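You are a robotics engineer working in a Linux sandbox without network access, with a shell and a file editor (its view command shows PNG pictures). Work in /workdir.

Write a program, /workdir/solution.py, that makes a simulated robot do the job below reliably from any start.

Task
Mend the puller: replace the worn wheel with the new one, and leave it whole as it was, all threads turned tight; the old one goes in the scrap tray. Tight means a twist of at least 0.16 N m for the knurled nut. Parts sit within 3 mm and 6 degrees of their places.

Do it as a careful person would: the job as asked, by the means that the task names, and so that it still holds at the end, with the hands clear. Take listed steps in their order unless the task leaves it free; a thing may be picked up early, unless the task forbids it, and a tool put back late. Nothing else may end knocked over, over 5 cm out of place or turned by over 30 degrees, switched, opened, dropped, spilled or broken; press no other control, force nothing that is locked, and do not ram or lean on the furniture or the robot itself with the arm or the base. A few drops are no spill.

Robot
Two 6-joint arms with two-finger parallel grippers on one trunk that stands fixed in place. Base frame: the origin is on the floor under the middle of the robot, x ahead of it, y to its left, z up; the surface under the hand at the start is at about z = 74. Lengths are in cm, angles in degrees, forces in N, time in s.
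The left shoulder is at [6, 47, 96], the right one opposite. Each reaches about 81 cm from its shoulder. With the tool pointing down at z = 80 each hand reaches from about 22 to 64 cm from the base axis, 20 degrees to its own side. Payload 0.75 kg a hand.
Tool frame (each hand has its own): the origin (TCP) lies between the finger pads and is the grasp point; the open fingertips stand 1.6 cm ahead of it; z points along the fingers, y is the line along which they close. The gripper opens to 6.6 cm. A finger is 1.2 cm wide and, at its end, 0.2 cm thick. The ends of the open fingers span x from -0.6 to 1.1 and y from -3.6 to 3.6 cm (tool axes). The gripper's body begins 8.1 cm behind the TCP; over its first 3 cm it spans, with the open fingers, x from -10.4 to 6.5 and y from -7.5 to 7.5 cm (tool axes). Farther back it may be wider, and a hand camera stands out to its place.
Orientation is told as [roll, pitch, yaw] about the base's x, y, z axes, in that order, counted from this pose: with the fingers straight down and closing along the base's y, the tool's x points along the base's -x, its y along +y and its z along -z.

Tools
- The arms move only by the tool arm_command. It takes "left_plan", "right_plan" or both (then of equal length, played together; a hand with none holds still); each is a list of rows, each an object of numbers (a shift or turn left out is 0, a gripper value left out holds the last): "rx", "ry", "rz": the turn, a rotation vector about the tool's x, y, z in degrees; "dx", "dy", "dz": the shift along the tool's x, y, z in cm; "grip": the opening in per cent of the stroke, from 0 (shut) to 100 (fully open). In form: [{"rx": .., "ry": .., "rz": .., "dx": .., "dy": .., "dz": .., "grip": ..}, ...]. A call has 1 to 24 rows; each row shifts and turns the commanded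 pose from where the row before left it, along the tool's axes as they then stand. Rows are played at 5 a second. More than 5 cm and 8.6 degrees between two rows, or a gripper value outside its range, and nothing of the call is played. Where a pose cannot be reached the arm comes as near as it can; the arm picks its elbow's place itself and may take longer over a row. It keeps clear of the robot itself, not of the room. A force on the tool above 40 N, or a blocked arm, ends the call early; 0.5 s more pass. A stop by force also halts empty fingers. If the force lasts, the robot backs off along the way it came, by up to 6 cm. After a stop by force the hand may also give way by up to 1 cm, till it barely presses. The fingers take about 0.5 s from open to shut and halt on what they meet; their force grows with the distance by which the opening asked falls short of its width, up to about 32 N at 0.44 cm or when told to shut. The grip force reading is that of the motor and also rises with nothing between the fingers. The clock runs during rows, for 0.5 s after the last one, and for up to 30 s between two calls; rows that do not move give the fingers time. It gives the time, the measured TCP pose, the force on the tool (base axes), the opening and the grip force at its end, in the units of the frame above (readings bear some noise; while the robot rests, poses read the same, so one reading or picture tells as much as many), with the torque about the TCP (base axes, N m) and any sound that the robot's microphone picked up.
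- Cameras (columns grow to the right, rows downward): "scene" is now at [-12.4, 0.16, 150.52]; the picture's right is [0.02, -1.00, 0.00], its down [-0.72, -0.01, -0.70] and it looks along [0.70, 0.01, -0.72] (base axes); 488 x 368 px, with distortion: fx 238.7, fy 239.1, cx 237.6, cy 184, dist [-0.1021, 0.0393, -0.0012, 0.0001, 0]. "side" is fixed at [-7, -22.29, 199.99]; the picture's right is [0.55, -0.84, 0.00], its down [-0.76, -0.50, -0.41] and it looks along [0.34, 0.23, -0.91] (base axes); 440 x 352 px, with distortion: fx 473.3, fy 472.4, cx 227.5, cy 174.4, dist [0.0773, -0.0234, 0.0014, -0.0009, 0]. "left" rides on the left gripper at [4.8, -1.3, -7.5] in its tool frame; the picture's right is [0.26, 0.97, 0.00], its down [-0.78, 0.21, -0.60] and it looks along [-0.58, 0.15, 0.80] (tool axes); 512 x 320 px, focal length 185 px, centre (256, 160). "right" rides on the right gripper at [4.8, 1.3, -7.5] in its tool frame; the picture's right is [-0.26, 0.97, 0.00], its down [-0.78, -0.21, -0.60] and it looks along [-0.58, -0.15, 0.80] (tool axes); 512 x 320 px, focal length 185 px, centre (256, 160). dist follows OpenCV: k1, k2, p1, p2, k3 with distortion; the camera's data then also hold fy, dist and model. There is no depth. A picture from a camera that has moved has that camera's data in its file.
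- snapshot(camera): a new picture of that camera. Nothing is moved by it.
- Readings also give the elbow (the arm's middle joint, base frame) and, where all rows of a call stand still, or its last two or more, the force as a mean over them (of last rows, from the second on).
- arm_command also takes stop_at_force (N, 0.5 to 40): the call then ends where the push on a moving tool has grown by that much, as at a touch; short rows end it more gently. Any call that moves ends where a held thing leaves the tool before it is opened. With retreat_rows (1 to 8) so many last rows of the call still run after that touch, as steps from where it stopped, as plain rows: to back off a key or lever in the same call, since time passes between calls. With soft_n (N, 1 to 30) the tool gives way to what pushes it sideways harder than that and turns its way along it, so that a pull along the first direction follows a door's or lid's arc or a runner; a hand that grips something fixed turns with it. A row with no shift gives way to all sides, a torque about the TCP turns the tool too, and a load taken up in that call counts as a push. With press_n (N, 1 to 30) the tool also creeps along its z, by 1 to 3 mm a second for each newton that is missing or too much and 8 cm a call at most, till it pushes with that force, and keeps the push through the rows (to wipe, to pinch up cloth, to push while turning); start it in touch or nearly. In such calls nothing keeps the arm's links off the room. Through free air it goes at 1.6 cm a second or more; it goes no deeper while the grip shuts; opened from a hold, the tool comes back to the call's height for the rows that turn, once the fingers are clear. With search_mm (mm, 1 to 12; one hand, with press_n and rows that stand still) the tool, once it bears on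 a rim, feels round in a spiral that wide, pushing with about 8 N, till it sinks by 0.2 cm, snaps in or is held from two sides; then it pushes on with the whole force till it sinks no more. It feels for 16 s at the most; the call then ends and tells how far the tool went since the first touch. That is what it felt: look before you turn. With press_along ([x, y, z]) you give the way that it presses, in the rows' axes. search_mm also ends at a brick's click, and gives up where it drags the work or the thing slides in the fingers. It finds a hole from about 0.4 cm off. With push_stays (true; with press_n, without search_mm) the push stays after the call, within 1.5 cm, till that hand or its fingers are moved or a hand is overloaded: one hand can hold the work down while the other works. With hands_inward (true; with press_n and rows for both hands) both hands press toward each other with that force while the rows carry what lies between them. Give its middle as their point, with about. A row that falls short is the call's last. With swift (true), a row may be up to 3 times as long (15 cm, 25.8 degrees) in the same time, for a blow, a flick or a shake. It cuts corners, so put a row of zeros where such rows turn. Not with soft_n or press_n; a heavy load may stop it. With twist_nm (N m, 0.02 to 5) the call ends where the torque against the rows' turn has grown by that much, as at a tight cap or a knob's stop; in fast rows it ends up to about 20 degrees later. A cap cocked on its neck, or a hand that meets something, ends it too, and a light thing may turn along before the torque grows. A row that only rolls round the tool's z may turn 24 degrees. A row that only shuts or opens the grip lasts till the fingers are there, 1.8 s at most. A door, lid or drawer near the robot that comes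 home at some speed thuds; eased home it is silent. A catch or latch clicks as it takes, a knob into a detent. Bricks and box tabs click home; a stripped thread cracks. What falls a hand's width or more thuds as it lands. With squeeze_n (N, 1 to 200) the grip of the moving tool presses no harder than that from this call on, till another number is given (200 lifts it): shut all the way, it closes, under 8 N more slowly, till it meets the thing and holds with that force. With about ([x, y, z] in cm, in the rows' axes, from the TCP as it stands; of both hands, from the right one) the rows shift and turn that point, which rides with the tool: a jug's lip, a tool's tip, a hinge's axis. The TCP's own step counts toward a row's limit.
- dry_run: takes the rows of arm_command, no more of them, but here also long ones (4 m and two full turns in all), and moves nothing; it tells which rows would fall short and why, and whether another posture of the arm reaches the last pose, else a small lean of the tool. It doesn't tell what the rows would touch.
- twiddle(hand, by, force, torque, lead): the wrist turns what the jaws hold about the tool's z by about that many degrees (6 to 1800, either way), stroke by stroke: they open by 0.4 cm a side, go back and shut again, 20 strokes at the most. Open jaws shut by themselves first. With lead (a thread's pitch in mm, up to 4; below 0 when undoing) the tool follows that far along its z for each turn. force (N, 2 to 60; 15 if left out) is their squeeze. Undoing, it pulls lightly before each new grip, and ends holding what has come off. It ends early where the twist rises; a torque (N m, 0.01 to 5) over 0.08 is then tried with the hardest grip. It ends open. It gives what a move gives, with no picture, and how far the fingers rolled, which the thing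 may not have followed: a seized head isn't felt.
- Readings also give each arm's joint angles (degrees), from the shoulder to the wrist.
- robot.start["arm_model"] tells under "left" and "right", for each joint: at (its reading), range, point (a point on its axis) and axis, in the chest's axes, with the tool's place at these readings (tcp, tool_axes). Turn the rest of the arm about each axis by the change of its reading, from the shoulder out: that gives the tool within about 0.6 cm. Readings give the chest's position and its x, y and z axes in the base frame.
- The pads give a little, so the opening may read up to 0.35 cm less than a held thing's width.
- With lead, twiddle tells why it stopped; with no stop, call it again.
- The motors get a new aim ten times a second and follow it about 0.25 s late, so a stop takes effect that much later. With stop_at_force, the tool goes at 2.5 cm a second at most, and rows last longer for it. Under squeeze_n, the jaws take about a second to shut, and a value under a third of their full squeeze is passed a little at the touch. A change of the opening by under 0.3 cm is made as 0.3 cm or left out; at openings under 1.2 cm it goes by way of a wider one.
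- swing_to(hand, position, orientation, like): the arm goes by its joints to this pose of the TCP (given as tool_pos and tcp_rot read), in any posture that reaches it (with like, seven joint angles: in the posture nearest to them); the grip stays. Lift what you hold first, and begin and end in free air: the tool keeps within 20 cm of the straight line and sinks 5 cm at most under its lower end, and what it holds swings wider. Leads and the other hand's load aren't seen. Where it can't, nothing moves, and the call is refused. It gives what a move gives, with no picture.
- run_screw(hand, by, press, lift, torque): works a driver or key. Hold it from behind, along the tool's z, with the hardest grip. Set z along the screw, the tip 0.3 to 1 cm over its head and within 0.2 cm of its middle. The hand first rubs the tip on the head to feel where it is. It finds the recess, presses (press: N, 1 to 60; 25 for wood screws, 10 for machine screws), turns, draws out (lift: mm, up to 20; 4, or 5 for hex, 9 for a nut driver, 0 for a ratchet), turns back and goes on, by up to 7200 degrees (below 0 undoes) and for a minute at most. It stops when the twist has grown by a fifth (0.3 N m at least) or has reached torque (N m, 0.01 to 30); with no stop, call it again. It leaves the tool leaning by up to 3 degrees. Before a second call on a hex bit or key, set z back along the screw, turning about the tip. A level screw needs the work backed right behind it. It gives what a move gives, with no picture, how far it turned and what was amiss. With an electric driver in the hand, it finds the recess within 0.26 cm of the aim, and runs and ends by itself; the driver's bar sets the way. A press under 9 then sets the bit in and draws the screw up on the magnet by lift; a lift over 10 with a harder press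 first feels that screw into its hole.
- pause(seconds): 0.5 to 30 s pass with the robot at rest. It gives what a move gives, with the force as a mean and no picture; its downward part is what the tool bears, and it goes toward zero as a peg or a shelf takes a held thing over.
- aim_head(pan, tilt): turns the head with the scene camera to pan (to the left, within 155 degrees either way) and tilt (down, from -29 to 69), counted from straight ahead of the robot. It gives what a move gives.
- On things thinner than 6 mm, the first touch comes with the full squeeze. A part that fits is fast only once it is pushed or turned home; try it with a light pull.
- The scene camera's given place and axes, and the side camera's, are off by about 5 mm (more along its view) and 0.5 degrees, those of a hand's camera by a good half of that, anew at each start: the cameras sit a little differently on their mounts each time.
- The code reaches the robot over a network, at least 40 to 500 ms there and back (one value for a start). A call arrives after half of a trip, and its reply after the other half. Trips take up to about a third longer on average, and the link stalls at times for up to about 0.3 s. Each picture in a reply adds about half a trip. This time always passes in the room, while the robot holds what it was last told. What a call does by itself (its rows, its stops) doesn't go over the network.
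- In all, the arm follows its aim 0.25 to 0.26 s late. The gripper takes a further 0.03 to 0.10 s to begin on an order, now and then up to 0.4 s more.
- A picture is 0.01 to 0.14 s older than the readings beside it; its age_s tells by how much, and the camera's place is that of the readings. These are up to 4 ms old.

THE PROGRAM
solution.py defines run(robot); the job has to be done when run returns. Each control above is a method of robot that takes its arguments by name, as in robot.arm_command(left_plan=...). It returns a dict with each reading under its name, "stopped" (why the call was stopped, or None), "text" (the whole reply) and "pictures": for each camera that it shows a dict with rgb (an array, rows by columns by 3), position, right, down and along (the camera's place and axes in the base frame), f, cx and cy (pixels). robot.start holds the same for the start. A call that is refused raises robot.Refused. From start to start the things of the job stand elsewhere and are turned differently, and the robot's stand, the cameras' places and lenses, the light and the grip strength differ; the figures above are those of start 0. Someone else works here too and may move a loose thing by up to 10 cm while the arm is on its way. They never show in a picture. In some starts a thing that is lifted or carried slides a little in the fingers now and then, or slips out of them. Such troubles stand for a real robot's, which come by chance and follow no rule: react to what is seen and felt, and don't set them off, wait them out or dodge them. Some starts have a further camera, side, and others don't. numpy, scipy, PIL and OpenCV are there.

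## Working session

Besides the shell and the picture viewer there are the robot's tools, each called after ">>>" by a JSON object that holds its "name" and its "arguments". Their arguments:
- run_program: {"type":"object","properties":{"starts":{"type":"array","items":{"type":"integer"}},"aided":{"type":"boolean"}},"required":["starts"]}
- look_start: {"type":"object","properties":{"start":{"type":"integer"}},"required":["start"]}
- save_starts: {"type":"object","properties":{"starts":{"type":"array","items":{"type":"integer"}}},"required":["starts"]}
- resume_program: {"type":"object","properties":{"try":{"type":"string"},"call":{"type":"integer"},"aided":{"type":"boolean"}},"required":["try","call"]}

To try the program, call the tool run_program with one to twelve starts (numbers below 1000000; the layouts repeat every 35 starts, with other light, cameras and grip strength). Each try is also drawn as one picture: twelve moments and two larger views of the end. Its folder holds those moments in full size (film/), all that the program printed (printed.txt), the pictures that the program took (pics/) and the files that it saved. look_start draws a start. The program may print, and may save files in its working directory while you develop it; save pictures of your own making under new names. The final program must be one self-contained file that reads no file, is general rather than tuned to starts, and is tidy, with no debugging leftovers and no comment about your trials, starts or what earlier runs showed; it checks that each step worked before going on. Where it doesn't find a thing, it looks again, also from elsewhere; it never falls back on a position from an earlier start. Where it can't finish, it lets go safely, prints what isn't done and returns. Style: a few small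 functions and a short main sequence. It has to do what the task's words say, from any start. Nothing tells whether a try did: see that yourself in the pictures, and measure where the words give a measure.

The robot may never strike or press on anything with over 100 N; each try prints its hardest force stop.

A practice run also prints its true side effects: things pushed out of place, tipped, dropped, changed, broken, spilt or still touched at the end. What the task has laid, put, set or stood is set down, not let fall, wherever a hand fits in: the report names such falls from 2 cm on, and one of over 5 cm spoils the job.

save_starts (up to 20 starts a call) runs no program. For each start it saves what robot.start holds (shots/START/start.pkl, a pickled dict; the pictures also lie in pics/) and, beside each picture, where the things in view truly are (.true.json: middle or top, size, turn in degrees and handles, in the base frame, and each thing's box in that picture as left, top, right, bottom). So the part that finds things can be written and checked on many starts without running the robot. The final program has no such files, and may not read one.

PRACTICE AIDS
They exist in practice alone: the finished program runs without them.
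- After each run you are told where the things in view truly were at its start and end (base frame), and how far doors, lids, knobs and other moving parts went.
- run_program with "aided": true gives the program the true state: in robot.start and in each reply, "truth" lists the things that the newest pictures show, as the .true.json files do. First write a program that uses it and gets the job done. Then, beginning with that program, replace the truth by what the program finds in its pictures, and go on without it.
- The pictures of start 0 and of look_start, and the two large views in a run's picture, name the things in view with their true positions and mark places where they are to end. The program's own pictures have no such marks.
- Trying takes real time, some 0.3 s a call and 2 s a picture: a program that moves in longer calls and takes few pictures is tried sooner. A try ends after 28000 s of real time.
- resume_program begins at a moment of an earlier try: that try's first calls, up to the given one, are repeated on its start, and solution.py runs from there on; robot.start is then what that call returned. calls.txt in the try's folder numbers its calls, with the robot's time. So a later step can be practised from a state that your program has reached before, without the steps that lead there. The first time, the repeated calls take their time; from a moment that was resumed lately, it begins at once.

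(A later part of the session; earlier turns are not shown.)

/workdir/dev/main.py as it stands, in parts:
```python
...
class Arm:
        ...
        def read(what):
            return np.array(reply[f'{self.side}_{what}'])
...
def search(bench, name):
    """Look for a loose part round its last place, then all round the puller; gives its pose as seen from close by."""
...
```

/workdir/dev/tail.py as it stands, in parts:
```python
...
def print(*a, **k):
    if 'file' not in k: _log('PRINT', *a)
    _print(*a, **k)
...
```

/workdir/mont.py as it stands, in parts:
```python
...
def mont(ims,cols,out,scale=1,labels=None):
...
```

>>> {"name": "run_program", "arguments": {"starts": [107,108,109,110,146,112,113,114,115,132,312,116]}}

```text
start 107: the program ran to its end; ended at 532 s after 329 calls; force stops 0; side effects: none; picture: runs/050_start107/film.png
truly, at the start (base frame, cm): wheel middle [30.4, 16.0, 75.1], turned -19.0 degrees; wheel middle [38.5, 0.5, 83.1], turned -90.0 degrees; toothed pulley middle [38.5, 0.5, 85.2], turned -90.0 degrees; knurled nut middle [38.5, 0.5, 87.3], turned -90.0 degrees; worn wheel middle [38.5, 0.5, 78.5], turned -90.0 degrees; scrap tray top [39.5, -14.7, 74.4], turned -90.0 degrees; binding thread cone middle [41.0, -29.2, 82.4], turned 10.0 degrees; binding thread cone middle [28.5, -29.2, 82.4], turned -40.0 degrees; binding thread cone middle [53.5, -29.2, 82.4], turned -90.0 degrees; scrap tray middle [39.5, -14.7, 75.5], turned -90.0 degrees; square post middle [50.0, -39.7, 86.6], turned -90.0 degrees; square post middle [56.0, -39.7, 86.6], turned -90.0 degrees; puller leaflet middle [61.0, -0.1, 87.3], turned -98.0 degrees; post holder middle [53.0, -39.7, 75.6], turned 0.0 degrees; cone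 holder middle [52.0, -49.2, 75.7], turned -90.0 degrees
truly, at the end (base frame, cm): wheel middle [38.5, 0.5, 78.5], turned -62.0 degrees; spacer sleeve middle [38.5, 0.5, 80.8], turned -75.0 degrees; wheel middle [38.5, 0.5, 83.1], turned -75.0 degrees; toothed pulley middle [38.5, 0.5, 85.2], turned -88.0 degrees; knurled nut middle [38.5, 0.5, 87.4], turned 159.0 degrees; worn wheel middle [40.1, -14.6, 75.5], turned -110.0 degrees; scrap tray top [39.7, -14.4, 74.4], turned -89.0 degrees; binding thread cone middle [28.5, -29.2, 82.4], turned -40.0 degrees; binding thread cone middle [41.0, -29.2, 82.4], turned 10.0 degrees; square post middle [50.0, -39.7, 86.6], turned -90.0 degrees; square post middle [56.0, -39.7, 86.6], turned -90.0 degrees; binding thread cone middle [53.5, -29.2, 82.4], turned -90.0 degrees; scrap tray middle [39.7, -14.4, 75.5], turned -89.0 degrees; thread guide bar middle [27.0, -58.2, 75.8], turned -90.0 degrees; bar rest middle [27.0, -58.2, 74.7], turned -90.0 degrees; post holder middle [53.0, -39.7, 75.6], turned 0.0 degrees
truly, parts that move: door lever turns from 0 (shut) to 40 (open) degrees: -0 at the start, -0 to -0 on the way, -0 at the end
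The puller is mended and the worn wheel lies in the scrap tray.

start 108: the program ran to its end; ended at 607 s after 334 calls; force stops 0; side effects: none; picture: runs/050_start108/film.png
truly, at the start (base frame, cm): wheel middle [37.0, 18.6, 75.1], turned 126.0 degrees; wheel middle [38.5, 0.5, 83.1], turned -90.0 degrees; toothed pulley middle [38.5, 0.5, 85.2], turned -90.0 degrees; knurled nut middle [38.5, 0.5, 87.3], turned -90.0 degrees; worn wheel middle [38.5, 0.5, 78.5], turned -90.0 degrees; scrap tray top [39.5, -14.7, 74.4], turned -90.0 degrees; binding thread cone middle [28.5, -29.2, 82.4], turned -40.0 degrees; binding thread cone middle [41.0, -29.2, 82.4], turned 10.0 degrees; scrap tray middle [39.5, -14.7, 75.5], turned -90.0 degrees; binding thread cone middle [53.5, -29.2, 82.4], turned -90.0 degrees; puller leaflet middle [61.3, 1.2, 87.3], turned -85.0 degrees; square post middle [50.0, -39.7, 86.6], turned -90.0 degrees; door lever middle [71.4, 41.2, 102.1], turned to -0.0 degrees (shut 0.0, open 40.0); square post middle [56.0, -39.7, 86.6], turned -90.0 degrees
truly, at the end (base frame, cm): wheel middle [38.5, 0.5, 78.5], turned -157.0 degrees; spacer sleeve middle [38.5, 0.5, 80.8], turned -84.0 degrees; wheel middle [38.5, 0.5, 83.1], turned -105.0 degrees; toothed pulley middle [38.5, 0.5, 85.2], turned -89.0 degrees; knurled nut middle [38.5, 0.5, 87.4], turned 163.0 degrees; worn wheel middle [39.4, -15.0, 75.5], turned -148.0 degrees; scrap tray top [39.6, -14.6, 74.4], turned -90.0 degrees; binding thread cone middle [28.5, -29.2, 82.4], turned -40.0 degrees; binding thread cone middle [41.0, -29.2, 82.4], turned 10.0 degrees; square post middle [50.0, -39.7, 86.6], turned -90.0 degrees; square post middle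 [56.0, -39.7, 86.6], turned -90.0 degrees; binding thread cone middle [53.5, -29.2, 82.4], turned -90.0 degrees; thread guide bar middle [27.0, -58.2, 75.8], turned -90.0 degrees; scrap tray middle [39.6, -14.6, 75.5], turned -90.0 degrees; bar rest middle [27.0, -58.2, 74.7], turned -90.0 degrees
truly, parts that move: door lever turns from 0 (shut) to 40 (open) degrees: -0 at the start, -0 to -0 on the way, -0 at the end
The puller is mended and the worn wheel lies in the scrap tray.

start 109: the program ran to its end; ended at 540 s after 331 calls; force stops 0; side effects: none; picture: runs/050_start109/film.png
truly, at the start (base frame, cm): wheel middle [45.2, 6.8, 75.1], turned 50.0 degrees; wheel middle [43.5, -9.5, 83.1], turned -90.0 degrees; toothed pulley middle [43.5, -9.5, 85.2], turned -90.0 degrees; knurled nut middle [43.5, -9.5, 87.3], turned -90.0 degrees; worn wheel middle [43.5, -9.5, 78.5], turned -90.0 degrees; scrap tray top [44.5, -24.7, 74.4], turned -90.0 degrees; binding thread cone middle [33.5, -39.2, 82.4], turned -40.0 degrees; binding thread cone middle [46.0, -39.2, 82.4], turned 10.0 degrees; scrap tray middle [44.5, -24.7, 75.5], turned -90.0 degrees
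truly, at the end (base frame, cm): wheel middle [43.4, -9.5, 78.5], turned 11.0 degrees; spacer sleeve middle [43.5, -9.5, 80.8], turned -90.0 degrees; wheel middle [43.5, -9.5, 83.1], turned -90.0 degrees; toothed pulley middle [43.5, -9.5, 85.2], turned -91.0 degrees; knurled nut middle [43.5, -9.5, 87.4], turned 48.0 degrees; worn wheel middle [44.6, -24.6, 75.5], turned -115.0 degrees; scrap tray top [44.6, -24.7, 74.4], turned -90.0 degrees; binding thread cone middle [33.5, -39.2, 82.4], turned -40.0 degrees; binding thread cone middle [46.0, -39.2, 82.4], turned 10.0 degrees; square post middle [55.0, -49.7, 86.6], turned -90.0 degrees; scrap tray middle [44.6, -24.7, 75.5], turned -90.0 degrees; binding thread cone middle [58.5, -39.2, 82.4], turned -90.0 degrees; square post middle [61.0, -49.7, 86.6], turned -90.0 degrees
The puller is mended and the worn wheel lies in the scrap tray.

start 110: the program ran to its end; ended at 560 s after 280 calls; force stops 0; side effects: none; picture: runs/050_start110/film.png
truly, at the start (base frame, cm): wheel middle [42.4, -6.5, 75.1], turned 75.0 degrees; spacer sleeve middle [43.5, 5.5, 80.8], turned -90.0 degrees; wheel middle [43.5, 5.5, 83.1], turned -90.0 degrees; toothed pulley middle [43.5, 5.5, 85.2], turned -90.0 degrees; knurled nut middle [43.5, 5.5, 87.3], turned -90.0 degrees; worn wheel middle [43.5, 5.5, 78.5], turned -90.0 degrees; scrap tray top [34.8, 20.8, 74.4], turned -173.0 degrees; binding thread cone middle [33.5, -24.2, 82.4], turned -40.0 degrees; binding thread cone middle [46.0, -24.2, 82.4], turned 10.0 degrees; scrap tray middle [34.8, 20.8, 75.5], turned -173.0 degrees; binding thread cone middle [58.5, -24.2, 82.4], turned -90.0 degrees; square post middle [55.0, -34.7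, 86.6], turned -90.0 degrees; square post middle [61.0, -34.7, 86.6], turned -90.0 degrees; post holder middle [58.0, -34.7, 75.6], turned 0.0 degrees; puller leaflet middle [68.8, 6.6, 87.3], turned -91.0 degrees
truly, at the end (base frame, cm): wheel middle [43.5, 5.5, 78.5], turned 120.0 degrees; spacer sleeve middle [43.5, 5.6, 80.8], turned -9.0 degrees; wheel middle [49.8, 17.4, 75.1], turned -77.0 degrees; toothed pulley middle [32.9, -3.8, 75.0], turned -104.0 degrees; knurled nut middle [31.6, 7.0, 75.0], turned 135.0 degrees; worn wheel middle [35.1, 20.2, 75.5], turned -126.0 degrees; scrap tray top [35.0, 20.6, 74.4], turned -172.0 degrees; binding thread cone middle [33.5, -24.2, 82.4], turned -40.0 degrees; binding thread cone middle [46.0, -24.2, 82.4], turned 10.0 degrees; square post middle [55.0, -34.7, 86.6], turned -90.0 degrees; scrap tray middle [35.0, 20.6, 75.5], turned -172.0 degrees; thread guide bar middle [32.0, -53.2, 75.8], turned -90.0 degrees; bar rest middle [32.0, -53.2, 74.7], turned -90.0 degrees; square post middle [61.0, -34.7, 86.6], turned -90.0 degrees; binding thread cone middle [58.5, -24.2, 82.4], turned -90.0 degrees; thread stand foot middle [45.0, -53.2, 79.7], turned -90.0 degrees
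truly, parts that move: door lever turns from 0 (shut) to 40 (open) degrees: -0 at the start, -0 to -0 on the way, -0 at the end
Setback: the sleeve is not seen in its place.
Stopped: the sleeve is not to be found. Not done: install the sleeve, install the wheel, install the pulley, install the nut

start 146: the program ran to its end; ended at 567 s after 319 calls; force stops 0; side effects: none; picture: runs/050_start146/film.png
truly, at the start (base frame, cm): wheel middle [36.1, 16.1, 75.1], turned -113.0 degrees; spacer sleeve middle [48.5, 10.5, 80.8], turned -90.0 degrees; wheel middle [48.5, 10.5, 83.1], turned -90.0 degrees; toothed pulley middle [48.5, 10.5, 85.2], turned -90.0 degrees; knurled nut middle [48.5, 10.5, 87.3], turned -90.0 degrees; worn wheel middle [48.5, 10.5, 78.5], turned -90.0 degrees; scrap tray top [49.5, -4.7, 74.4], turned -90.0 degrees; binding thread cone middle [38.5, -19.2, 82.4], turned -40.0 degrees; binding thread cone middle [51.0, -19.2, 82.4], turned 10.0 degrees; scrap tray middle [49.5, -4.7, 75.5], turned -90.0 degrees; puller leaflet middle [75.6, 11.0, 87.3], turned -86.0 degrees; door lever middle [81.4, 51.2, 102.1], turned to -0.0 degrees (shut 0.0, open 40.0)
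truly, at the end (base frame, cm): wheel middle [48.4, 10.6, 78.5], turned -79.0 degrees; spacer sleeve middle [48.5, 10.5, 80.8], turned -78.0 degrees; wheel middle [48.5, 10.5, 83.1], turned -93.0 degrees; toothed pulley middle [48.5, 10.5, 85.2], turned -94.0 degrees; knurled nut middle [48.5, 10.5, 87.4], turned 143.0 degrees; worn wheel middle [49.7, -3.4, 75.5], turned -31.0 degrees; scrap tray top [49.3, -4.0, 74.4], turned -89.0 degrees; binding thread cone middle [38.5, -19.2, 82.4], turned -40.0 degrees; thread guide bar middle [37.0, -48.2, 75.8], turned -90.0 degrees; binding thread cone middle [51.0, -19.2, 82.4], turned 10.0 degrees; bar rest middle [37.0, -48.2, 74.7], turned -90.0 degrees; square post middle [60.0, -29.7, 86.6], turned -90.0 degrees
truly, parts that move: door lever turns from 0 (shut) to 40 (open) degrees: -0 at the start, -0 to -0 on the way, -0 at the end
The puller is mended and the worn wheel lies in the scrap tray.

start 112: the program ran to its end; ended at 639 s after 330 calls; force stops 0; side effects: none; picture: runs/050_start112/film.png
truly, at the start (base frame, cm): wheel middle [37.9, 14.4, 75.1], turned -30.0 degrees; spacer sleeve middle [38.5, 0.5, 80.8], turned -90.0 degrees; wheel middle [38.5, 0.5, 83.1], turned -90.0 degrees; toothed pulley middle [38.5, 0.5, 85.2], turned -90.0 degrees; knurled nut middle [38.5, 0.5, 87.3], turned -90.0 degrees; worn wheel middle [38.5, 0.5, 78.5], turned -90.0 degrees; scrap tray top [39.5, -14.7, 74.4], turned -90.0 degrees; binding thread cone middle [28.5, -29.2, 82.4], turned -40.0 degrees; binding thread cone middle [41.0, -29.2, 82.4], turned 10.0 degrees; scrap tray middle [39.5, -14.7, 75.5], turned -90.0 degrees; binding thread cone middle [53.5, -29.2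, 82.4], turned -90.0 degrees; square post middle [50.0, -39.7, 86.6], turned -90.0 degrees; square post middle [56.0, -39.7, 86.6], turned -90.0 degrees; puller leaflet middle [65.6, -0.3, 87.3], turned -85.0 degrees; door lever middle [71.4, 41.1, 102.1], turned to -0.0 degrees (shut 0.0, open 40.0); post holder middle [53.0, -39.7, 75.6], turned 0.0 degrees
truly, at the end (base frame, cm): wheel middle [38.5, 0.5, 78.5], turned -24.0 degrees; spacer sleeve middle [38.5, 0.5, 80.8], turned -73.0 degrees; wheel middle [38.5, 0.5, 83.1], turned -18.0 degrees; toothed pulley middle [38.5, 0.5, 85.2], turned -79.0 degrees; knurled nut middle [38.5, 0.5, 87.4], turned 157.0 degrees; worn wheel middle [40.3, -15.1, 75.5], turned -177.0 degrees; scrap tray top [39.6, -14.6, 74.4], turned -90.0 degrees; binding thread cone middle [28.5, -29.2, 82.4], turned -40.0 degrees; binding thread cone middle [41.0, -29.2, 82.4], turned 10.0 degrees; square post middle [50.0, -39.7, 86.6], turned -90.0 degrees; square post middle [56.0, -39.7, 86.6], turned -90.0 degrees; binding thread cone middle [53.5, -29.2, 82.4], turned -90.0 degrees; scrap tray middle [39.6, -14.6, 75.5], turned -90.0 degrees; thread guide bar middle [27.0, -58.2, 75.8], turned -90.0 degrees; bar rest middle [27.0, -58.2, 74.7], turned -90.0 degrees; post holder middle [53.0, -39.7, 75.6], turned 0.0 degrees
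truly, parts that move: door lever turns from 0 (shut) to 40 (open) degrees: -0 at the start, -0 to -0 on the way, -0 at the end
The puller is mended and the worn wheel lies in the scrap tray.

start 113: the program ran to its end; ended at 576 s after 333 calls; force stops 0; side effects: none; picture: runs/050_start113/film.png
truly, at the start (base frame, cm): wheel middle [45.7, 12.6, 75.1], turned 56.0 degrees; wheel middle [38.5, 0.5, 83.1], turned -90.0 degrees; toothed pulley middle [38.5, 0.5, 85.2], turned -90.0 degrees; knurled nut middle [38.5, 0.5, 87.3], turned -90.0 degrees; worn wheel middle [38.5, 0.5, 78.5], turned -90.0 degrees; scrap tray top [39.5, -14.7, 74.4], turned -90.0 degrees; binding thread cone middle [28.5, -29.2, 82.4], turned -40.0 degrees; binding thread cone middle [41.0, -29.2, 82.4], turned 10.0 degrees; scrap tray middle [39.5, -14.7, 75.5], turned -90.0 degrees; binding thread cone middle [53.5, -29.2, 82.4], turned -90.0 degrees; square post middle [50.0, -39.7, 86.6], turned -90.0 degrees; square post middle [56.0, -39.7, 86.6], turned -90.0 degrees
truly, at the end (base frame, cm): wheel middle [38.5, 0.5, 78.5], turned 120.0 degrees; spacer sleeve middle [38.5, 0.5, 80.8], turned -88.0 degrees; wheel middle [38.5, 0.5, 83.1], turned -109.0 degrees; toothed pulley middle [38.5, 0.5, 85.2], turned -44.0 degrees; knurled nut middle [38.5, 0.5, 87.4], turned 138.0 degrees; worn wheel middle [39.9, -14.4, 75.5], turned -121.0 degrees; scrap tray top [39.7, -14.6, 74.4], turned -90.0 degrees; binding thread cone middle [28.5, -29.2, 82.4], turned -40.0 degrees; binding thread cone middle [41.0, -29.2, 82.4], turned 10.0 degrees; square post middle [50.0, -39.7, 86.6], turned -90.0 degrees; square post middle [56.0, -39.7, 86.6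], turned -90.0 degrees; binding thread cone middle [53.5, -29.2, 82.4], turned -90.0 degrees; scrap tray middle [39.7, -14.6, 75.5], turned -90.0 degrees; thread guide bar middle [27.0, -58.2, 75.8], turned -90.0 degrees; bar rest middle [27.0, -58.2, 74.7], turned -90.0 degrees; post holder middle [53.0, -39.7, 75.6], turned 0.0 degrees
truly, parts that move: door lever turns from 0 (shut) to 40 (open) degrees: -0 at the start, -0 to -0 on the way, -0 at the end
The puller is mended and the worn wheel lies in the scrap tray.

start 114: the program ran to its end; ended at 576 s after 339 calls; force stops 0; side effects: none; picture: runs/050_start114/film.png
truly, at the start (base frame, cm): wheel middle [31.9, 17.9, 75.1], turned -58.0 degrees; spacer sleeve middle [43.5, 5.5, 80.8], turned -90.0 degrees; wheel middle [43.5, 5.5, 83.1], turned -90.0 degrees; toothed pulley middle [43.5, 5.5, 85.2], turned -90.0 degrees; knurled nut middle [43.5, 5.5, 87.3], turned -90.0 degrees; worn wheel middle [43.5, 5.5, 78.5], turned -90.0 degrees; scrap tray top [44.5, -9.7, 74.4], turned -90.0 degrees; binding thread cone middle [33.5, -24.2, 82.4], turned -40.0 degrees; binding thread cone middle [46.0, -24.2, 82.4], turned 10.0 degrees; scrap tray middle [44.5, -9.7, 75.5], turned -90.0 degrees; binding thread cone middle [58.5, -24.2, 82.4], turned -90.0 degrees; puller leaflet middle [69.2, 4.1, 87.3], turned -95.0 degrees
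truly, at the end (base frame, cm): wheel middle [43.5, 5.5, 78.5], turned -28.0 degrees; spacer sleeve middle [43.5, 5.5, 80.8], turned -75.0 degrees; wheel middle [43.5, 5.5, 83.1], turned -90.0 degrees; toothed pulley middle [43.5, 5.5, 85.2], turned -88.0 degrees; knurled nut middle [43.5, 5.5, 87.4], turned -173.0 degrees; worn wheel middle [44.9, -9.2, 75.5], turned -125.0 degrees; scrap tray top [44.6, -9.6, 74.4], turned -90.0 degrees; binding thread cone middle [33.5, -24.2, 82.4], turned -40.0 degrees; binding thread cone middle [46.0, -24.2, 82.4], turned 10.0 degrees; square post middle [55.0, -34.7, 86.6], turned -90.0 degrees; thread guide bar middle [32.0, -53.2, 75.8], turned -90.0 degrees; bar rest middle [32.0, -53.2, 74.7], turned -90.0 degrees; square post middle [61.0, -34.7, 86.6], turned -90.0 degrees; binding thread cone middle [58.5, -24.2, 82.4], turned -90.0 degrees; thread stand foot middle [45.0, -53.2, 79.7], turned -90.0 degrees
truly, parts that move: door lever turns from 0 (shut) to 40 (open) degrees: -0 at the start, -0 to -0 on the way, -0 at the end
Setback: the nut is not where it was.
The puller is mended and the worn wheel lies in the scrap tray.

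start 115: the program ran to its end; ended at 585 s after 337 calls; force stops 0; side effects: none; picture: runs/050_start115/film.png
truly, at the start (base frame, cm): wheel middle [28.1, 17.2, 75.1], turned -82.0 degrees; spacer sleeve middle [33.9, 27.6, 80.8], turned -45.0 degrees; wheel middle [33.9, 27.6, 83.1], turned -45.0 degrees; toothed pulley middle [33.9, 27.6, 85.2], turned -45.0 degrees; knurled nut middle [33.9, 27.6, 87.3], turned -45.0 degrees; worn wheel middle [33.9, 27.6, 78.5], turned -45.0 degrees; scrap tray top [45.4, 17.5, 74.4], turned -45.0 degrees; binding thread cone middle [47.9, -0.5, 82.4], turned 5.0 degrees; puller leaflet middle [54.3, 46.2, 87.3], turned -40.0 degrees; binding thread cone middle [56.7, 8.3, 82.4], turned 55.0 degrees; door lever middle [28.5, 79.6, 102.1], turned to -0.0 degrees (shut 0.0, open 40.0); scrap tray middle [45.4, 17.5, 75.5], turned -45.0 degrees
truly, at the end (base frame, cm): wheel middle [33.9, 27.6, 78.5], turned 7.0 degrees; spacer sleeve middle [34.0, 27.6, 80.8], turned -49.0 degrees; wheel middle [33.9, 27.5, 83.1], turned 42.0 degrees; toothed pulley middle [33.9, 27.5, 85.2], turned -30.0 degrees; knurled nut middle [33.9, 27.6, 87.3], turned 76.0 degrees; worn wheel middle [45.4, 17.7, 75.5], turned -48.0 degrees; scrap tray top [45.4, 17.5, 74.4], turned -45.0 degrees; puller leaflet middle [54.3, 46.2, 87.3], turned -40.0 degrees; scrap tray middle [45.4, 17.5, 75.5], turned -45.0 degrees
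truly, parts that move: door lever turns from 0 (shut) to 40 (open) degrees: -0 at the start, -0 to -0 on the way, -0 at the end
The puller is mended and the worn wheel lies in the scrap tray.

start 132: the program ran to its end; ended at 553 s after 317 calls; force stops 0; side effects: none; picture: runs/050_start132/film.png
truly, at the start (base frame, cm): wheel middle [43.8, 5.1, 75.1], turned 149.0 degrees; wheel middle [48.5, -9.5, 83.1], turned -90.0 degrees; toothed pulley middle [48.5, -9.5, 85.2], turned -90.0 degrees; knurled nut middle [48.5, -9.5, 87.3], turned -90.0 degrees; worn wheel middle [48.5, -9.5, 78.5], turned -90.0 degrees; scrap tray top [49.5, -24.7, 74.4], turned -90.0 degrees; binding thread cone middle [38.5, -39.2, 82.4], turned -40.0 degrees; binding thread cone middle [51.0, -39.2, 82.4], turned 10.0 degrees; scrap tray middle [49.5, -24.7, 75.5], turned -90.0 degrees; square post middle [60.0, -49.7, 86.6], turned -90.0 degrees; binding thread cone middle [63.5, -39.2, 82.4], turned -90.0 degrees
truly, at the end (base frame, cm): wheel middle [48.5, -9.5, 78.5], turned 121.0 degrees; spacer sleeve middle [48.5, -9.5, 80.8], turned -82.0 degrees; wheel middle [48.5, -9.5, 83.1], turned -99.0 degrees; toothed pulley middle [48.5, -9.5, 85.2], turned -90.0 degrees; knurled nut middle [48.5, -9.5, 87.4], turned 146.0 degrees; worn wheel middle [49.9, -24.5, 75.5], turned -118.0 degrees; scrap tray top [49.6, -24.7, 74.4], turned -90.0 degrees; binding thread cone middle [38.5, -39.2, 82.4], turned -40.0 degrees; binding thread cone middle [51.0, -39.2, 82.4], turned 10.0 degrees; scrap tray middle [49.6, -24.7, 75.5], turned -90.0 degrees; square post middle [60.0, -49.7, 86.6], turned -90.0 degrees
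The puller is mended and the worn wheel lies in the scrap tray.

start 312: the program ran to its end; ended at 642 s after 384 calls; force stops 0; side effects: none; picture: runs/050_start312/film.png
truly, at the start (base frame, cm): wheel middle [38.5, 16.9, 75.1], turned -169.0 degrees; spacer sleeve middle [43.5, 0.5, 80.8], turned -90.0 degrees; wheel middle [43.5, 0.5, 83.1], turned -90.0 degrees; toothed pulley middle [43.5, 0.5, 85.2], turned -90.0 degrees; knurled nut middle [43.5, 0.5, 87.3], turned -90.0 degrees; worn wheel middle [43.5, 0.5, 78.5], turned -90.0 degrees; scrap tray top [44.5, -14.7, 74.4], turned -90.0 degrees; binding thread cone middle [33.5, -29.2, 82.4], turned -40.0 degrees; binding thread cone middle [46.0, -29.2, 82.4], turned 10.0 degrees; scrap tray middle [44.5, -14.7, 75.5], turned -90.0 degrees; binding thread cone middle [58.5, -29.2, 82.4], turned -90.0 degrees; square post middle [55.0, -39.7, 86.6], turned -90.0 degrees; square post middle [61.0, -39.7, 86.6], turned -90.0 degrees; puller leaflet middle [70.9, -1.1, 87.3], turned -87.0 degrees
truly, at the end (base frame, cm): wheel middle [43.5, 0.5, 78.5], turned -139.0 degrees; spacer sleeve middle [43.5, 0.5, 80.8], turned -69.0 degrees; wheel middle [43.5, 0.5, 83.1], turned -147.0 degrees; toothed pulley middle [43.5, 0.5, 85.2], turned -73.0 degrees; knurled nut middle [43.5, 0.5, 87.4], turned -12.0 degrees; worn wheel middle [44.6, -14.5, 75.5], turned -122.0 degrees; scrap tray top [44.6, -14.7, 74.4], turned -90.0 degrees; binding thread cone middle [33.5, -29.2, 82.4], turned -40.0 degrees; binding thread cone middle [46.0, -29.2, 82.4], turned 10.0 degrees; square post middle [55.0, -39.7, 86.6], turned -90.0 degrees; binding thread cone middle [58.5, -29.2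, 82.4], turned -90.0 degrees; square post middle [61.0, -39.7, 86.6], turned -90.0 degrees; thread guide bar middle [32.0, -58.2, 75.8], turned -90.0 degrees; scrap tray middle [44.6, -14.7, 75.5], turned -90.0 degrees; bar rest middle [32.0, -58.2, 74.7], turned -90.0 degrees
Setback: the nut slipped out of the fingers.
Setback: the nut slipped out of the fingers.
Setback: the nut did not catch the thread.
The puller is mended and the worn wheel lies in the scrap tray.

start 116: the program ran to its end; ended at 610 s after 335 calls; force stops 0; side effects: none; picture: runs/050_start116/film.png
truly, at the start (base frame, cm): wheel middle [32.2, 20.7, 75.1], turned -82.0 degrees; wheel middle [43.5, 5.5, 83.1], turned -90.0 degrees; toothed pulley middle [43.5, 5.5, 85.2], turned -90.0 degrees; knurled nut middle [43.5, 5.5, 87.3], turned -90.0 degrees; worn wheel middle [43.5, 5.5, 78.5], turned -90.0 degrees; scrap tray top [44.5, -9.7, 74.4], turned -90.0 degrees; binding thread cone middle [33.5, -24.2, 82.4], turned -40.0 degrees; binding thread cone middle [46.0, -24.2, 82.4], turned 10.0 degrees; scrap tray middle [44.5, -9.7, 75.5], turned -90.0 degrees; binding thread cone middle [58.5, -24.2, 82.4], turned -90.0 degrees; square post middle [55.0, -34.7, 86.6], turned -90.0 degrees; puller leaflet middle [64.5, 4.7, 87.3], turned -95.0 degrees; square post middle [61.0, -34.7, 86.6], turned -90.0 degrees
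truly, at the end (base frame, cm): wheel middle [43.5, 5.5, 78.5], turned -55.0 degrees; spacer sleeve middle [43.5, 5.5, 80.8], turned -81.0 degrees; wheel middle [43.5, 5.5, 83.1], turned -91.0 degrees; toothed pulley middle [43.5, 5.5, 85.2], turned -85.0 degrees; knurled nut middle [43.5, 5.5, 87.4], turned 38.0 degrees; worn wheel middle [44.8, -9.6, 75.5], turned -122.0 degrees; scrap tray top [44.8, -9.4, 74.4], turned -90.0 degrees; binding thread cone middle [33.5, -24.2, 82.4], turned -40.0 degrees; binding thread cone middle [46.0, -24.2, 82.4], turned 10.0 degrees; square post middle [55.0, -34.7, 86.6], turned -90.0 degrees; thread guide bar middle [32.0, -53.2, 75.8], turned -90.0 degrees; bar rest middle [32.0, -53.2, 74.7], turned -90.0 degrees; square post middle [61.0, -34.7, 86.6], turned -90.0 degrees; binding thread cone middle [58.5, -24.2, 82.4], turned -90.0 degrees; thread stand foot middle [45.0, -53.2, 79.7], turned -90.0 degrees
The puller is mended and the worn wheel lies in the scrap tray.
```

```bash
cd /workdir && ls runs/050_start110/pics | grep -v json | tr '\n' ' '; echo; tail -75 runs/050_start110/calls.txt | cut -c1-150; cat mont.py; cat mk.sh; cat dev/ed.py
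```

```text
000_left.png 000_right.png 000_scene.png 000_side.png 001_scene.png 005_left.png 006_left.png 009_left.png 011_left.png 014_left.png 016_left.png 092_left.png 098_left.png 101_left.png 103_left.png 112_left.png 118_left.png 120_left.png 122_left.png 132_left.png 137_left.png 140_left.png 142_left.png 151_left.png 157_left.png 159_left.png 161_left.png 170_left.png 177_left.png 180_right.png 181_right.png 184_right.png 186_right.png 188_right.png 190_right.png 197_right.png 199_right.png 216_right.png 218_right.png 220_right.png 227_right.png 229_right.png 244_right.png 248_right.png 250_right.png 254_left.png 257_right.png 259_right.png 262_right.png 265_left.png 267_left.png 269_left.png 272_left.png 274_left.png 277_right.png 280_left.png 283_left.png 285_left.png 287_left.png 289_left.png 291_left.png 294_left.png 296_left.png 298_left.png 301_right.png 305_left.png 307_left.png 310_right.png 312_right.png 315_right.png 317_right.png 319_right.png 322_left.png 
206 367.8 s snapshot
207 370.4 s arm_command
208 371.7 s arm_command
209 373.4 s arm_command
210 373.6 s snapshot
211 375.4 s arm_command
212 375.6 s snapshot
213 380.4 s arm_command
214 384.5 s arm_command
215 384.7 s snapshot
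216 391.7 s arm_command
217 395.0 s arm_command
218 395.2 s snapshot
219 401.2 s arm_command
220 401.3 s snapshot
221 405.6 s arm_command
222 405.8 s snapshot
223 411.6 s arm_command
224 415.2 s arm_command
225 415.4 s snapshot
226 418.8 s arm_command
227 419.0 s snapshot
228 422.8 s arm_command
229 423.0 s snapshot
230 428.0 s arm_command
231 428.2 s snapshot
232 432.5 s arm_command
233 432.6 s snapshot
234 436.9 s arm_command
235 441.0 s arm_command
236 441.2 s snapshot
237 446.4 s arm_command
238 449.1 s arm_command
239 449.2 s snapshot
240 454.3 s arm_command
241 454.5 s snapshot
242 459.9 s arm_command
243 460.1 s snapshot
244 464.6 s arm_command
245 464.8 s snapshot
246 468.8 s arm_command
247 468.9 s snapshot
248 473.4 s arm_command
249 473.5 s snapshot
250 478.6 s arm_command
251 478.8 s snapshot
252 485.0 s arm_command
253 485.2 s snapshot
254 490.3 s arm_command
255 490.5 s snapshot
256 495.2 s arm_command
257 499.3 s arm_command
258 499.5 s snapshot
259 504.9 s arm_command
260 508.2 s arm_command
261 508.3 s snapshot
262 513.3 s arm_command
263 513.5 s snapshot
264 519.3 s arm_command
265 523.4 s arm_command
266 523.6 s snapshot
267 527.4 s arm_command
268 527.5 s snapshot
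269 532.0 s arm_command
270 532.1 s snapshot
271 537.8 s arm_command
272 537.9 s snapshot
273 542.8 s arm_command
274 543.0 s snapshot
275 548.6 s arm_command
276 552.3 s arm_command
277 552.5 s snapshot
278 553.7 s arm_command
279 555.4 s arm_command
280 559.7 s arm_command
import sys,cv2,numpy as np
def mont(ims,cols,out,scale=1,labels=None):
    ims=[cv2.resize(i,None,fx=scale,fy=scale,interpolation=cv2.INTER_CUBIC if scale>1 else cv2.INTER_AREA) for i in ims]
    h=max(i.shape[0] for i in ims);w=max(i.shape[1] for i in ims)
    rows=(len(ims)+cols-1)//cols
    M=np.zeros((rows*h,cols*w,3),np.uint8)
    for k,i in enumerate(ims):
        y,x=k//cols*h,k%cols*w
        M[y:y+i.shape[0],x:x+i.shape[1]]=i
        if labels: 
            cv2.putText(M,str(labels[k]),(x+3,y+14),0,0.5,(0,0,0),3)
            cv2.putText(M,str(labels[k]),(x+3,y+14),0,0.5,(0,255,255),1)
    cv2.imwrite(out,M)
def crop(f,x0,y0,x1,y1,s,grid=10):
    im=cv2.imread(f) if isinstance(f,str) else f
    c=cv2.resize(im[y0:y1,x0:x1],None,fx=s,fy=s,interpolation=cv2.INTER_CUBIC)
    if grid:
        for x in range((x0+grid-1)//grid*grid,x1,grid):
            X=int((x-x0+.5)*s); cv2.line(c,(X,0),(X,6),(0,255,0),1)
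            if x%(2*grid)==0: cv2.putText(c,str(x),(X-12,18),0,0.4,(0,255,0),1)
        for y in range((y0+grid-1)//grid*grid,y1,grid):
            Y=int((y-y0+.5)*s); cv2.line(c,(0,Y),(6,Y),(0,255,0),1)
            if y%(2*grid)==0: cv2.putText(c,str(y),(8,Y+4),0,0.4,(0,255,0),1)
    return c
cd /workdir; cat dev/main.py dev/tail.py $1 > solution.py; python3 -m py_compile solution.py
class Ed:
    def __init__(s,f='/workdir/dev/main.py'): s.f=f; s.s=open(f).read()
    def __call__(s,a,b):
        assert s.s.count(a)==1,(s.s.count(a),a)
        s.s=s.s.replace(a,b); open(s.f,'w').write(s.s)
    def between(s,a,b,new):
        assert s.s.count(a)==1,(s.s.count(a),a)
        i=s.s.index(a); j=s.s.index(b,i+len(a)) if b else len(s.s)
        s.s=s.s[:i]+new+s.s[j:]; open(s.f,'w').write(s.s)
```

View /workdir/runs/050_start110/film.png

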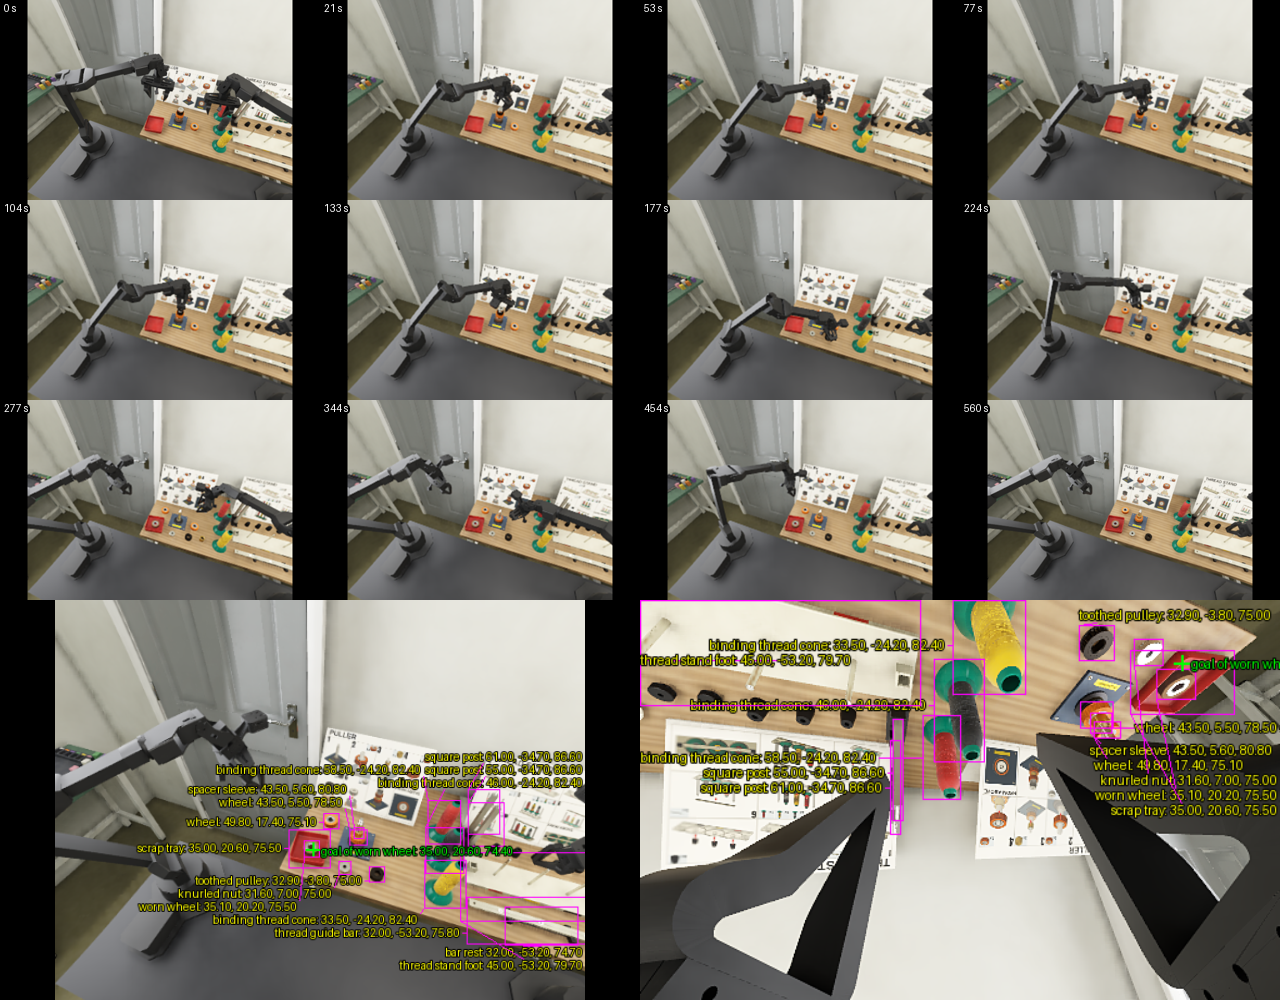

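```bash
cd /workdir && python3 -c "
from mont import *
d='runs/050_start110/pics/'
n=['229_right','244_right','248_right','250_right']
mont([cv2.imread(d+x+'.png') for x in n],2,'v/a.png',1.5,n)"; sh mk.sh; ls -la solution.py
```

```text
-rw-r--r-- 1 agent agent 65820 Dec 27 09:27 solution.py
```

View /workdir/v/a.png

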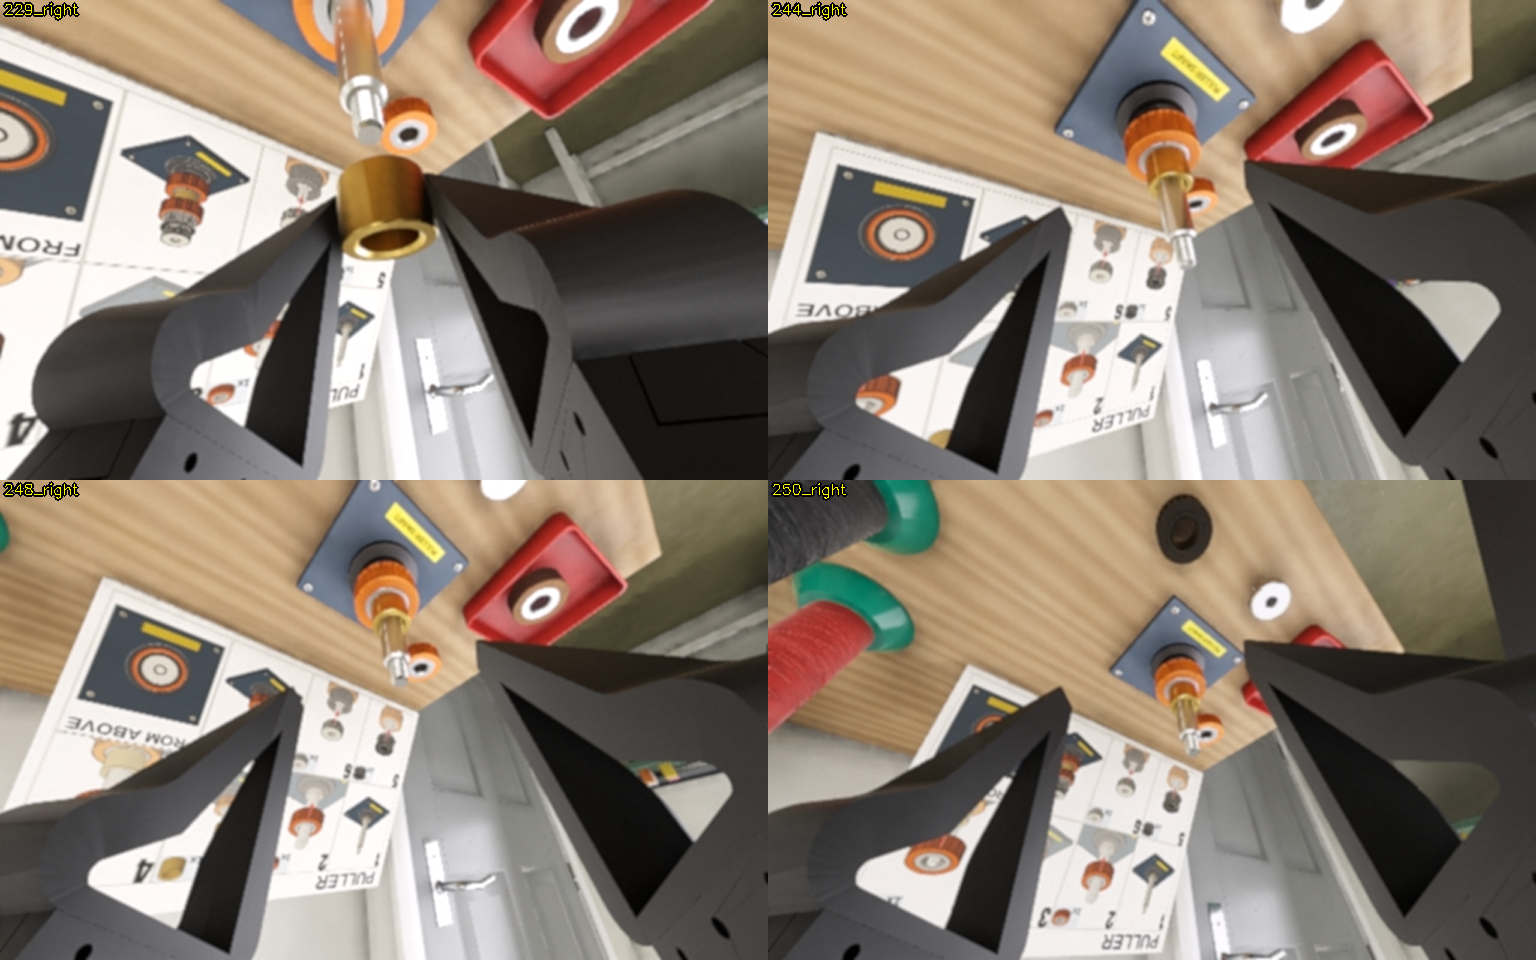

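>>> {"name": "run_program", "arguments": {"starts": [110], "aided": true}}

```text
start 110: the program ran to its end; ended at 602 s after 341 calls; force stops 0; side effects: none; picture: runs/051_start110/film.png
truly, at the start (base frame, cm): wheel middle [42.4, -6.5, 75.1], turned 75.0 degrees; spacer sleeve middle [43.5, 5.5, 80.8], turned -90.0 degrees; wheel middle [43.5, 5.5, 83.1], turned -90.0 degrees; toothed pulley middle [43.5, 5.5, 85.2], turned -90.0 degrees; knurled nut middle [43.5, 5.5, 87.3], turned -90.0 degrees; worn wheel middle [43.5, 5.5, 78.5], turned -90.0 degrees; scrap tray top [34.8, 20.8, 74.4], turned -173.0 degrees; binding thread cone middle [33.5, -24.2, 82.4], turned -40.0 degrees; binding thread cone middle [46.0, -24.2, 82.4], turned 10.0 degrees; scrap tray middle [34.8, 20.8, 75.5], turned -173.0 degrees; binding thread cone middle [58.5, -24.2, 82.4], turned -90.0 degrees; square post middle [55.0, -34.7, 86.6], turned -90.0 degrees; square post middle [61.0, -34.7, 86.6], turned -90.0 degrees; post holder middle [58.0, -34.7, 75.6], turned 0.0 degrees; puller leaflet middle [68.8, 6.6, 87.3], turned -91.0 degrees
truly, at the end (base frame, cm): wheel middle [43.5, 5.5, 78.5], turned 127.0 degrees; spacer sleeve middle [43.5, 5.5, 80.8], turned -126.0 degrees; wheel middle [43.5, 5.5, 83.1], turned -74.0 degrees; toothed pulley middle [43.5, 5.5, 85.3], turned -92.0 degrees; knurled nut middle [43.5, 5.5, 87.4], turned 139.0 degrees; worn wheel middle [35.0, 20.2, 75.5], turned -127.0 degrees; scrap tray top [34.9, 20.6, 74.4], turned -172.0 degrees; binding thread cone middle [33.5, -24.2, 82.4], turned -40.0 degrees; binding thread cone middle [46.0, -24.2, 82.4], turned 10.0 degrees; square post middle [55.0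, -34.7, 86.6], turned -90.0 degrees; scrap tray middle [34.9, 20.6, 75.5], turned -172.0 degrees; thread guide bar middle [32.0, -53.2, 75.8], turned -90.0 degrees; bar rest middle [32.0, -53.2, 74.7], turned -90.0 degrees; square post middle [61.0, -34.7, 86.6], turned -90.0 degrees; binding thread cone middle [58.5, -24.2, 82.4], turned -90.0 degrees; thread stand foot middle [45.0, -53.2, 79.7], turned -90.0 degrees
Setback: the sleeve is not where it was.
The puller is mended and the worn wheel lies in the scrap tray.
```

```bash
cd /workdir && cat dev/t70.py | head -50; echo ------; cat dev/t69.py | head -40; echo -----; grep -n -B2 "height_on_shaft" runs/051_start110/log.txt | cut -c1-170; cat runs/050_start110/pics/244_right.json; ls runs | wc -l; ls runs/*/log.pkl | wc -l; nproc
```

```text
from off import *
import re,os
for pat in sys.argv[1:]:
  rows=[]
  for d in sorted(glob.glob('/workdir/runs/%s_*'%pat)):
    CK=pickle.load(open(d+'/ck.pkl','rb'))
    def st(n):
        _,arms,w,_=pickle.loads(CK[n]); a=Arm.__new__(Arm); a.__dict__.update({k:v for k,v in arms[w=='right'].items() if k!='shoulder'}); return a
    for l in open(d+'/log.txt'):
        m=re.match(r' *(\d+) +\d+ +roll (-29\d|31\d) ',l)
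        if m and int(m.group(1)) in CK:
            n=int(m.group(1)); a,b=st(n-1),st(n)
            if a.held: rows.append((b.pose()[2,3]-a.pose()[2,3],a.forward(a.q+a.slack)[0][2,3]-a.forward(a.q)[0][2,3],int(m.group(2))>0))
  R=np.array(rows)
  for t in (0,1):
    k=R[:,2]==t; print(pat,'tighten' if t else 'undo',k.sum(),np.percentile(R[k,0],[0,5,25,50,75,95,100]),'fit on slack',np.polyfit(R[k,1],R[k,0],1),'corr %.2f'%np.corrcoef(R[k,0],R[k,1])[0,1])
------
from off import *
import re,os
for d in sorted(glob.glob('/workdir/runs/04[2356]_*')):
    run=os.path.basename(d); P=None; out=[]
    for l in open(d+'/log.txt'):
        m=re.match(r' *(\d+) +\d+ +fit9 share (\S+)',l)
        if m and float(m.group(2))<0.78:
            n=int(m.group(1)); P=P or load(run); p=[p for p in P if p['n']==n][0]
            b=state(run,n-1); a=b.working; a.snapshot=lambda: pic(p); a.mount=p['mount']
            q=a.look(); doubt = a.doubt + np.diag(np.square(np.r_[0.06 + 0.02 * abs(a.q - a.q_seen), [0.04] * 3]))
            x,_,sh=fit_puller(q,lambda x: inv(a.pose(x) @ a.mount) @ b.puller,dict(zip(b.stack,SEATS[:4]+[b.nut_height])),doubt,8)
            out.append('%d:%s>%.2f'%(n,m.group(2),sh))
    if out: print(run,*out)
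-----
240-178  318    fit9 share 0.83 [ 0.03 -0.09 -0.07 -0.11  0.18  0.15  0.02 -0.06  0.1 ]
241-178  318    fit_part new wheel -> ([43.17  6.4  77.33],0.87)
242:178  318    height_on_shaft new wheel -> 3.33
--
436-213  377    fit9 share 0.93 [-0.01  0.05 -0.2   0.01  0.13 -0.01  0.01  0.02  0.02]
437-213  377    fit_part sleeve -> ([43.18  6.43 79.62],0.79)
438:213  377    height_on_shaft sleeve -> 5.62
--
476-236  408    fit9 share 0.92 [ 0.02  0.1  -0.31 -0.04  0.28  0.01  0.02 -0.01  0.02]
477-236  408    fit_part wheel -> ([43.19  6.43 81.93],0.86)
478:236  408    height_on_shaft wheel -> 7.93
--
518-260  442    fit9 share 0.93 [-0.02  0.13 -0.26  0.03  0.16  0.01  0.    0.01 -0.01]
519-260  442    fit_part pulley -> ([43.17  6.42 84.25],0.93)
520:260  442    height_on_shaft pulley -> 10.25
--
608-338  595    fit9 share 0.92 [-0.02  0.08 -0.13  0.02  0.04  0.01  0.01 -0.   -0.01]
609-338  595    fit_part nut -> ([43.15  6.44 86.34],0.97)
610:338  595    height_on_shaft nut -> 12.34
{"position": [32.92, -7.07, 93.67], "right": [-0.6006, 0.7791, 0.1793], "down": [0.4379, 0.133, 0.8891], "along": [0.669, 0.6126, -0.4211], "f": 184.8, "cx": 256.0, "cy": 160.0, "age_s": 0.019}182
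125
2
```

```bash
cd /workdir && python3 - <<'E'
import glob,re,collections,numpy as np
R=collections.defaultdict(list)
for f in sorted(glob.glob('runs/0[3-9]*/log.txt')):
    L=open(f).read().split('\n')
    for i,l in enumerate(L):
        m=re.search(r'height_on_shaft (.*?) -> (\S+)',l)
        if m:
            s=re.search(r',([\d.]+)\)',L[i-1])
            if s: R[m.group(1)].append((float(s.group(1)),m.group(2),f.split('/')[1],l.split()[0]))
for k,v in R.items():
    v.sort(); a=np.array([x[0] for x in v if x[1]!='None'])
    print(k,len(v),np.percentile(a,[0,5,25,50]).round(2),[x for x in v[:14]])
E
```

```text
new wheel 56 [0.8  0.86 0.87 0.88] [(0.24, 'None', '035_start54', '256'), (0.8, '3.42', '042_start58', '174'), (0.83, '3.43', '045_start77', '175'), (0.85, '3.40', '042_start63', '162'), (0.86, '3.36', '030_start45', '183'), (0.86, '3.37', '047_start97', '170'), (0.86, '3.39', '046_start137', '194'), (0.86, '3.40', '030_start40', '179'), (0.86, '3.41', '047_start277', '180'), (0.86, '3.42', '042_start59', '184'), (0.87, '3.31', '042_start64', '172'), (0.87, '3.33', '051_start110', '178'), (0.87, '3.34', '030_start33', '176'), (0.87, '3.39', '030_start36', '183')]
sleeve 63 [0.55 0.76 0.79 0.8 ] [(0.45, 'None', '039_start54', '232'), (0.46, 'None', '036_start54', '204'), (0.46, 'None', '041_start55', '251'), (0.46, 'None', '043_start69', '190'), (0.47, 'None', '038_start54', '210'), (0.48, 'None', '042_start64', '185'), (0.55, '3.40', '038_start54', '324'), (0.73, '5.54', '046_start242', '199'), (0.75, '5.67', '043_start62', '188'), (0.76, '5.68', '030_start41', '189'), (0.77, '5.59', '030_start40', '206'), (0.77, '5.68', '042_start58', '198'), (0.78, '5.57', '047_start277', '205'), (0.78, '5.63', '042_start59', '208')]
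wheel 61 [0.81 0.84 0.86 0.88] [(0.23, 'None', '039_start54', '319'), (0.24, 'None', '038_start54', '247'), (0.26, 'None', '038_start54', '228'), (0.26, 'None', '039_start54', '645'), (0.34, 'None', '045_start71', '103'), (0.81, '7.95', '043_start62', '211'), (0.82, '7.96', '045_start75', '227'), (0.83, '8.02', '045_start77', '222'), (0.84, '7.96', '043_start69', '243'), (0.84, '7.99', '047_start97', '219'), (0.84, '8.00', '042_start58', '221'), (0.84, '8.00', '045_start73', '240'), (0.85, '7.95', '030_start39', '227'), (0.85, '7.95', '045_start74', '222')]
pulley 68 [0.51 0.88 0.9  0.93] [(0.18, 'None', '039_start54', '344'), (0.23, 'None', '041_start55', '150'), (0.23, 'None', '045_start77', '235'), (0.27, 'None', '038_start54', '168'), (0.27, 'None', '038_start54', '303'), (0.36, 'None', '039_start54', '168'), (0.41, 'None', '045_start79', '239'), (0.44, 'None', '045_start70', '238'), (0.48, 'None', '047_start97', '232'), (0.49, 'None', '030_start43', '235'), (0.51, '2.35', '037_start54', '168'), (0.53, 'None', '039_start54', '506'), (0.82, '10.14', '045_start77', '260'), (0.86, '10.21', '042_start57', '244')]
nut 71 [0.79 0.88 0.92 0.95] [(0.29, 'None', '038_start54', '188'), (0.31, 'None', '039_start54', '570'), (0.32, 'None', '036_start54', '167'), (0.34, 'None', '036_start54', '185'), (0.37, 'None', '043_start62', '66'), (0.39, 'None', '039_start54', '196'), (0.39, 'None', '039_start54', '365'), (0.44, 'None', '041_start55', '170'), (0.46, 'None', '030_start43', '270'), (0.79, '12.32', '043_start67', '304'), (0.79, '13.16', '046_start67', '56'), (0.84, '12.35', '046_start207', '342'), (0.88, '12.32', '045_start78', '335'), (0.89, '12.35', '045_start75', '328')]
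```

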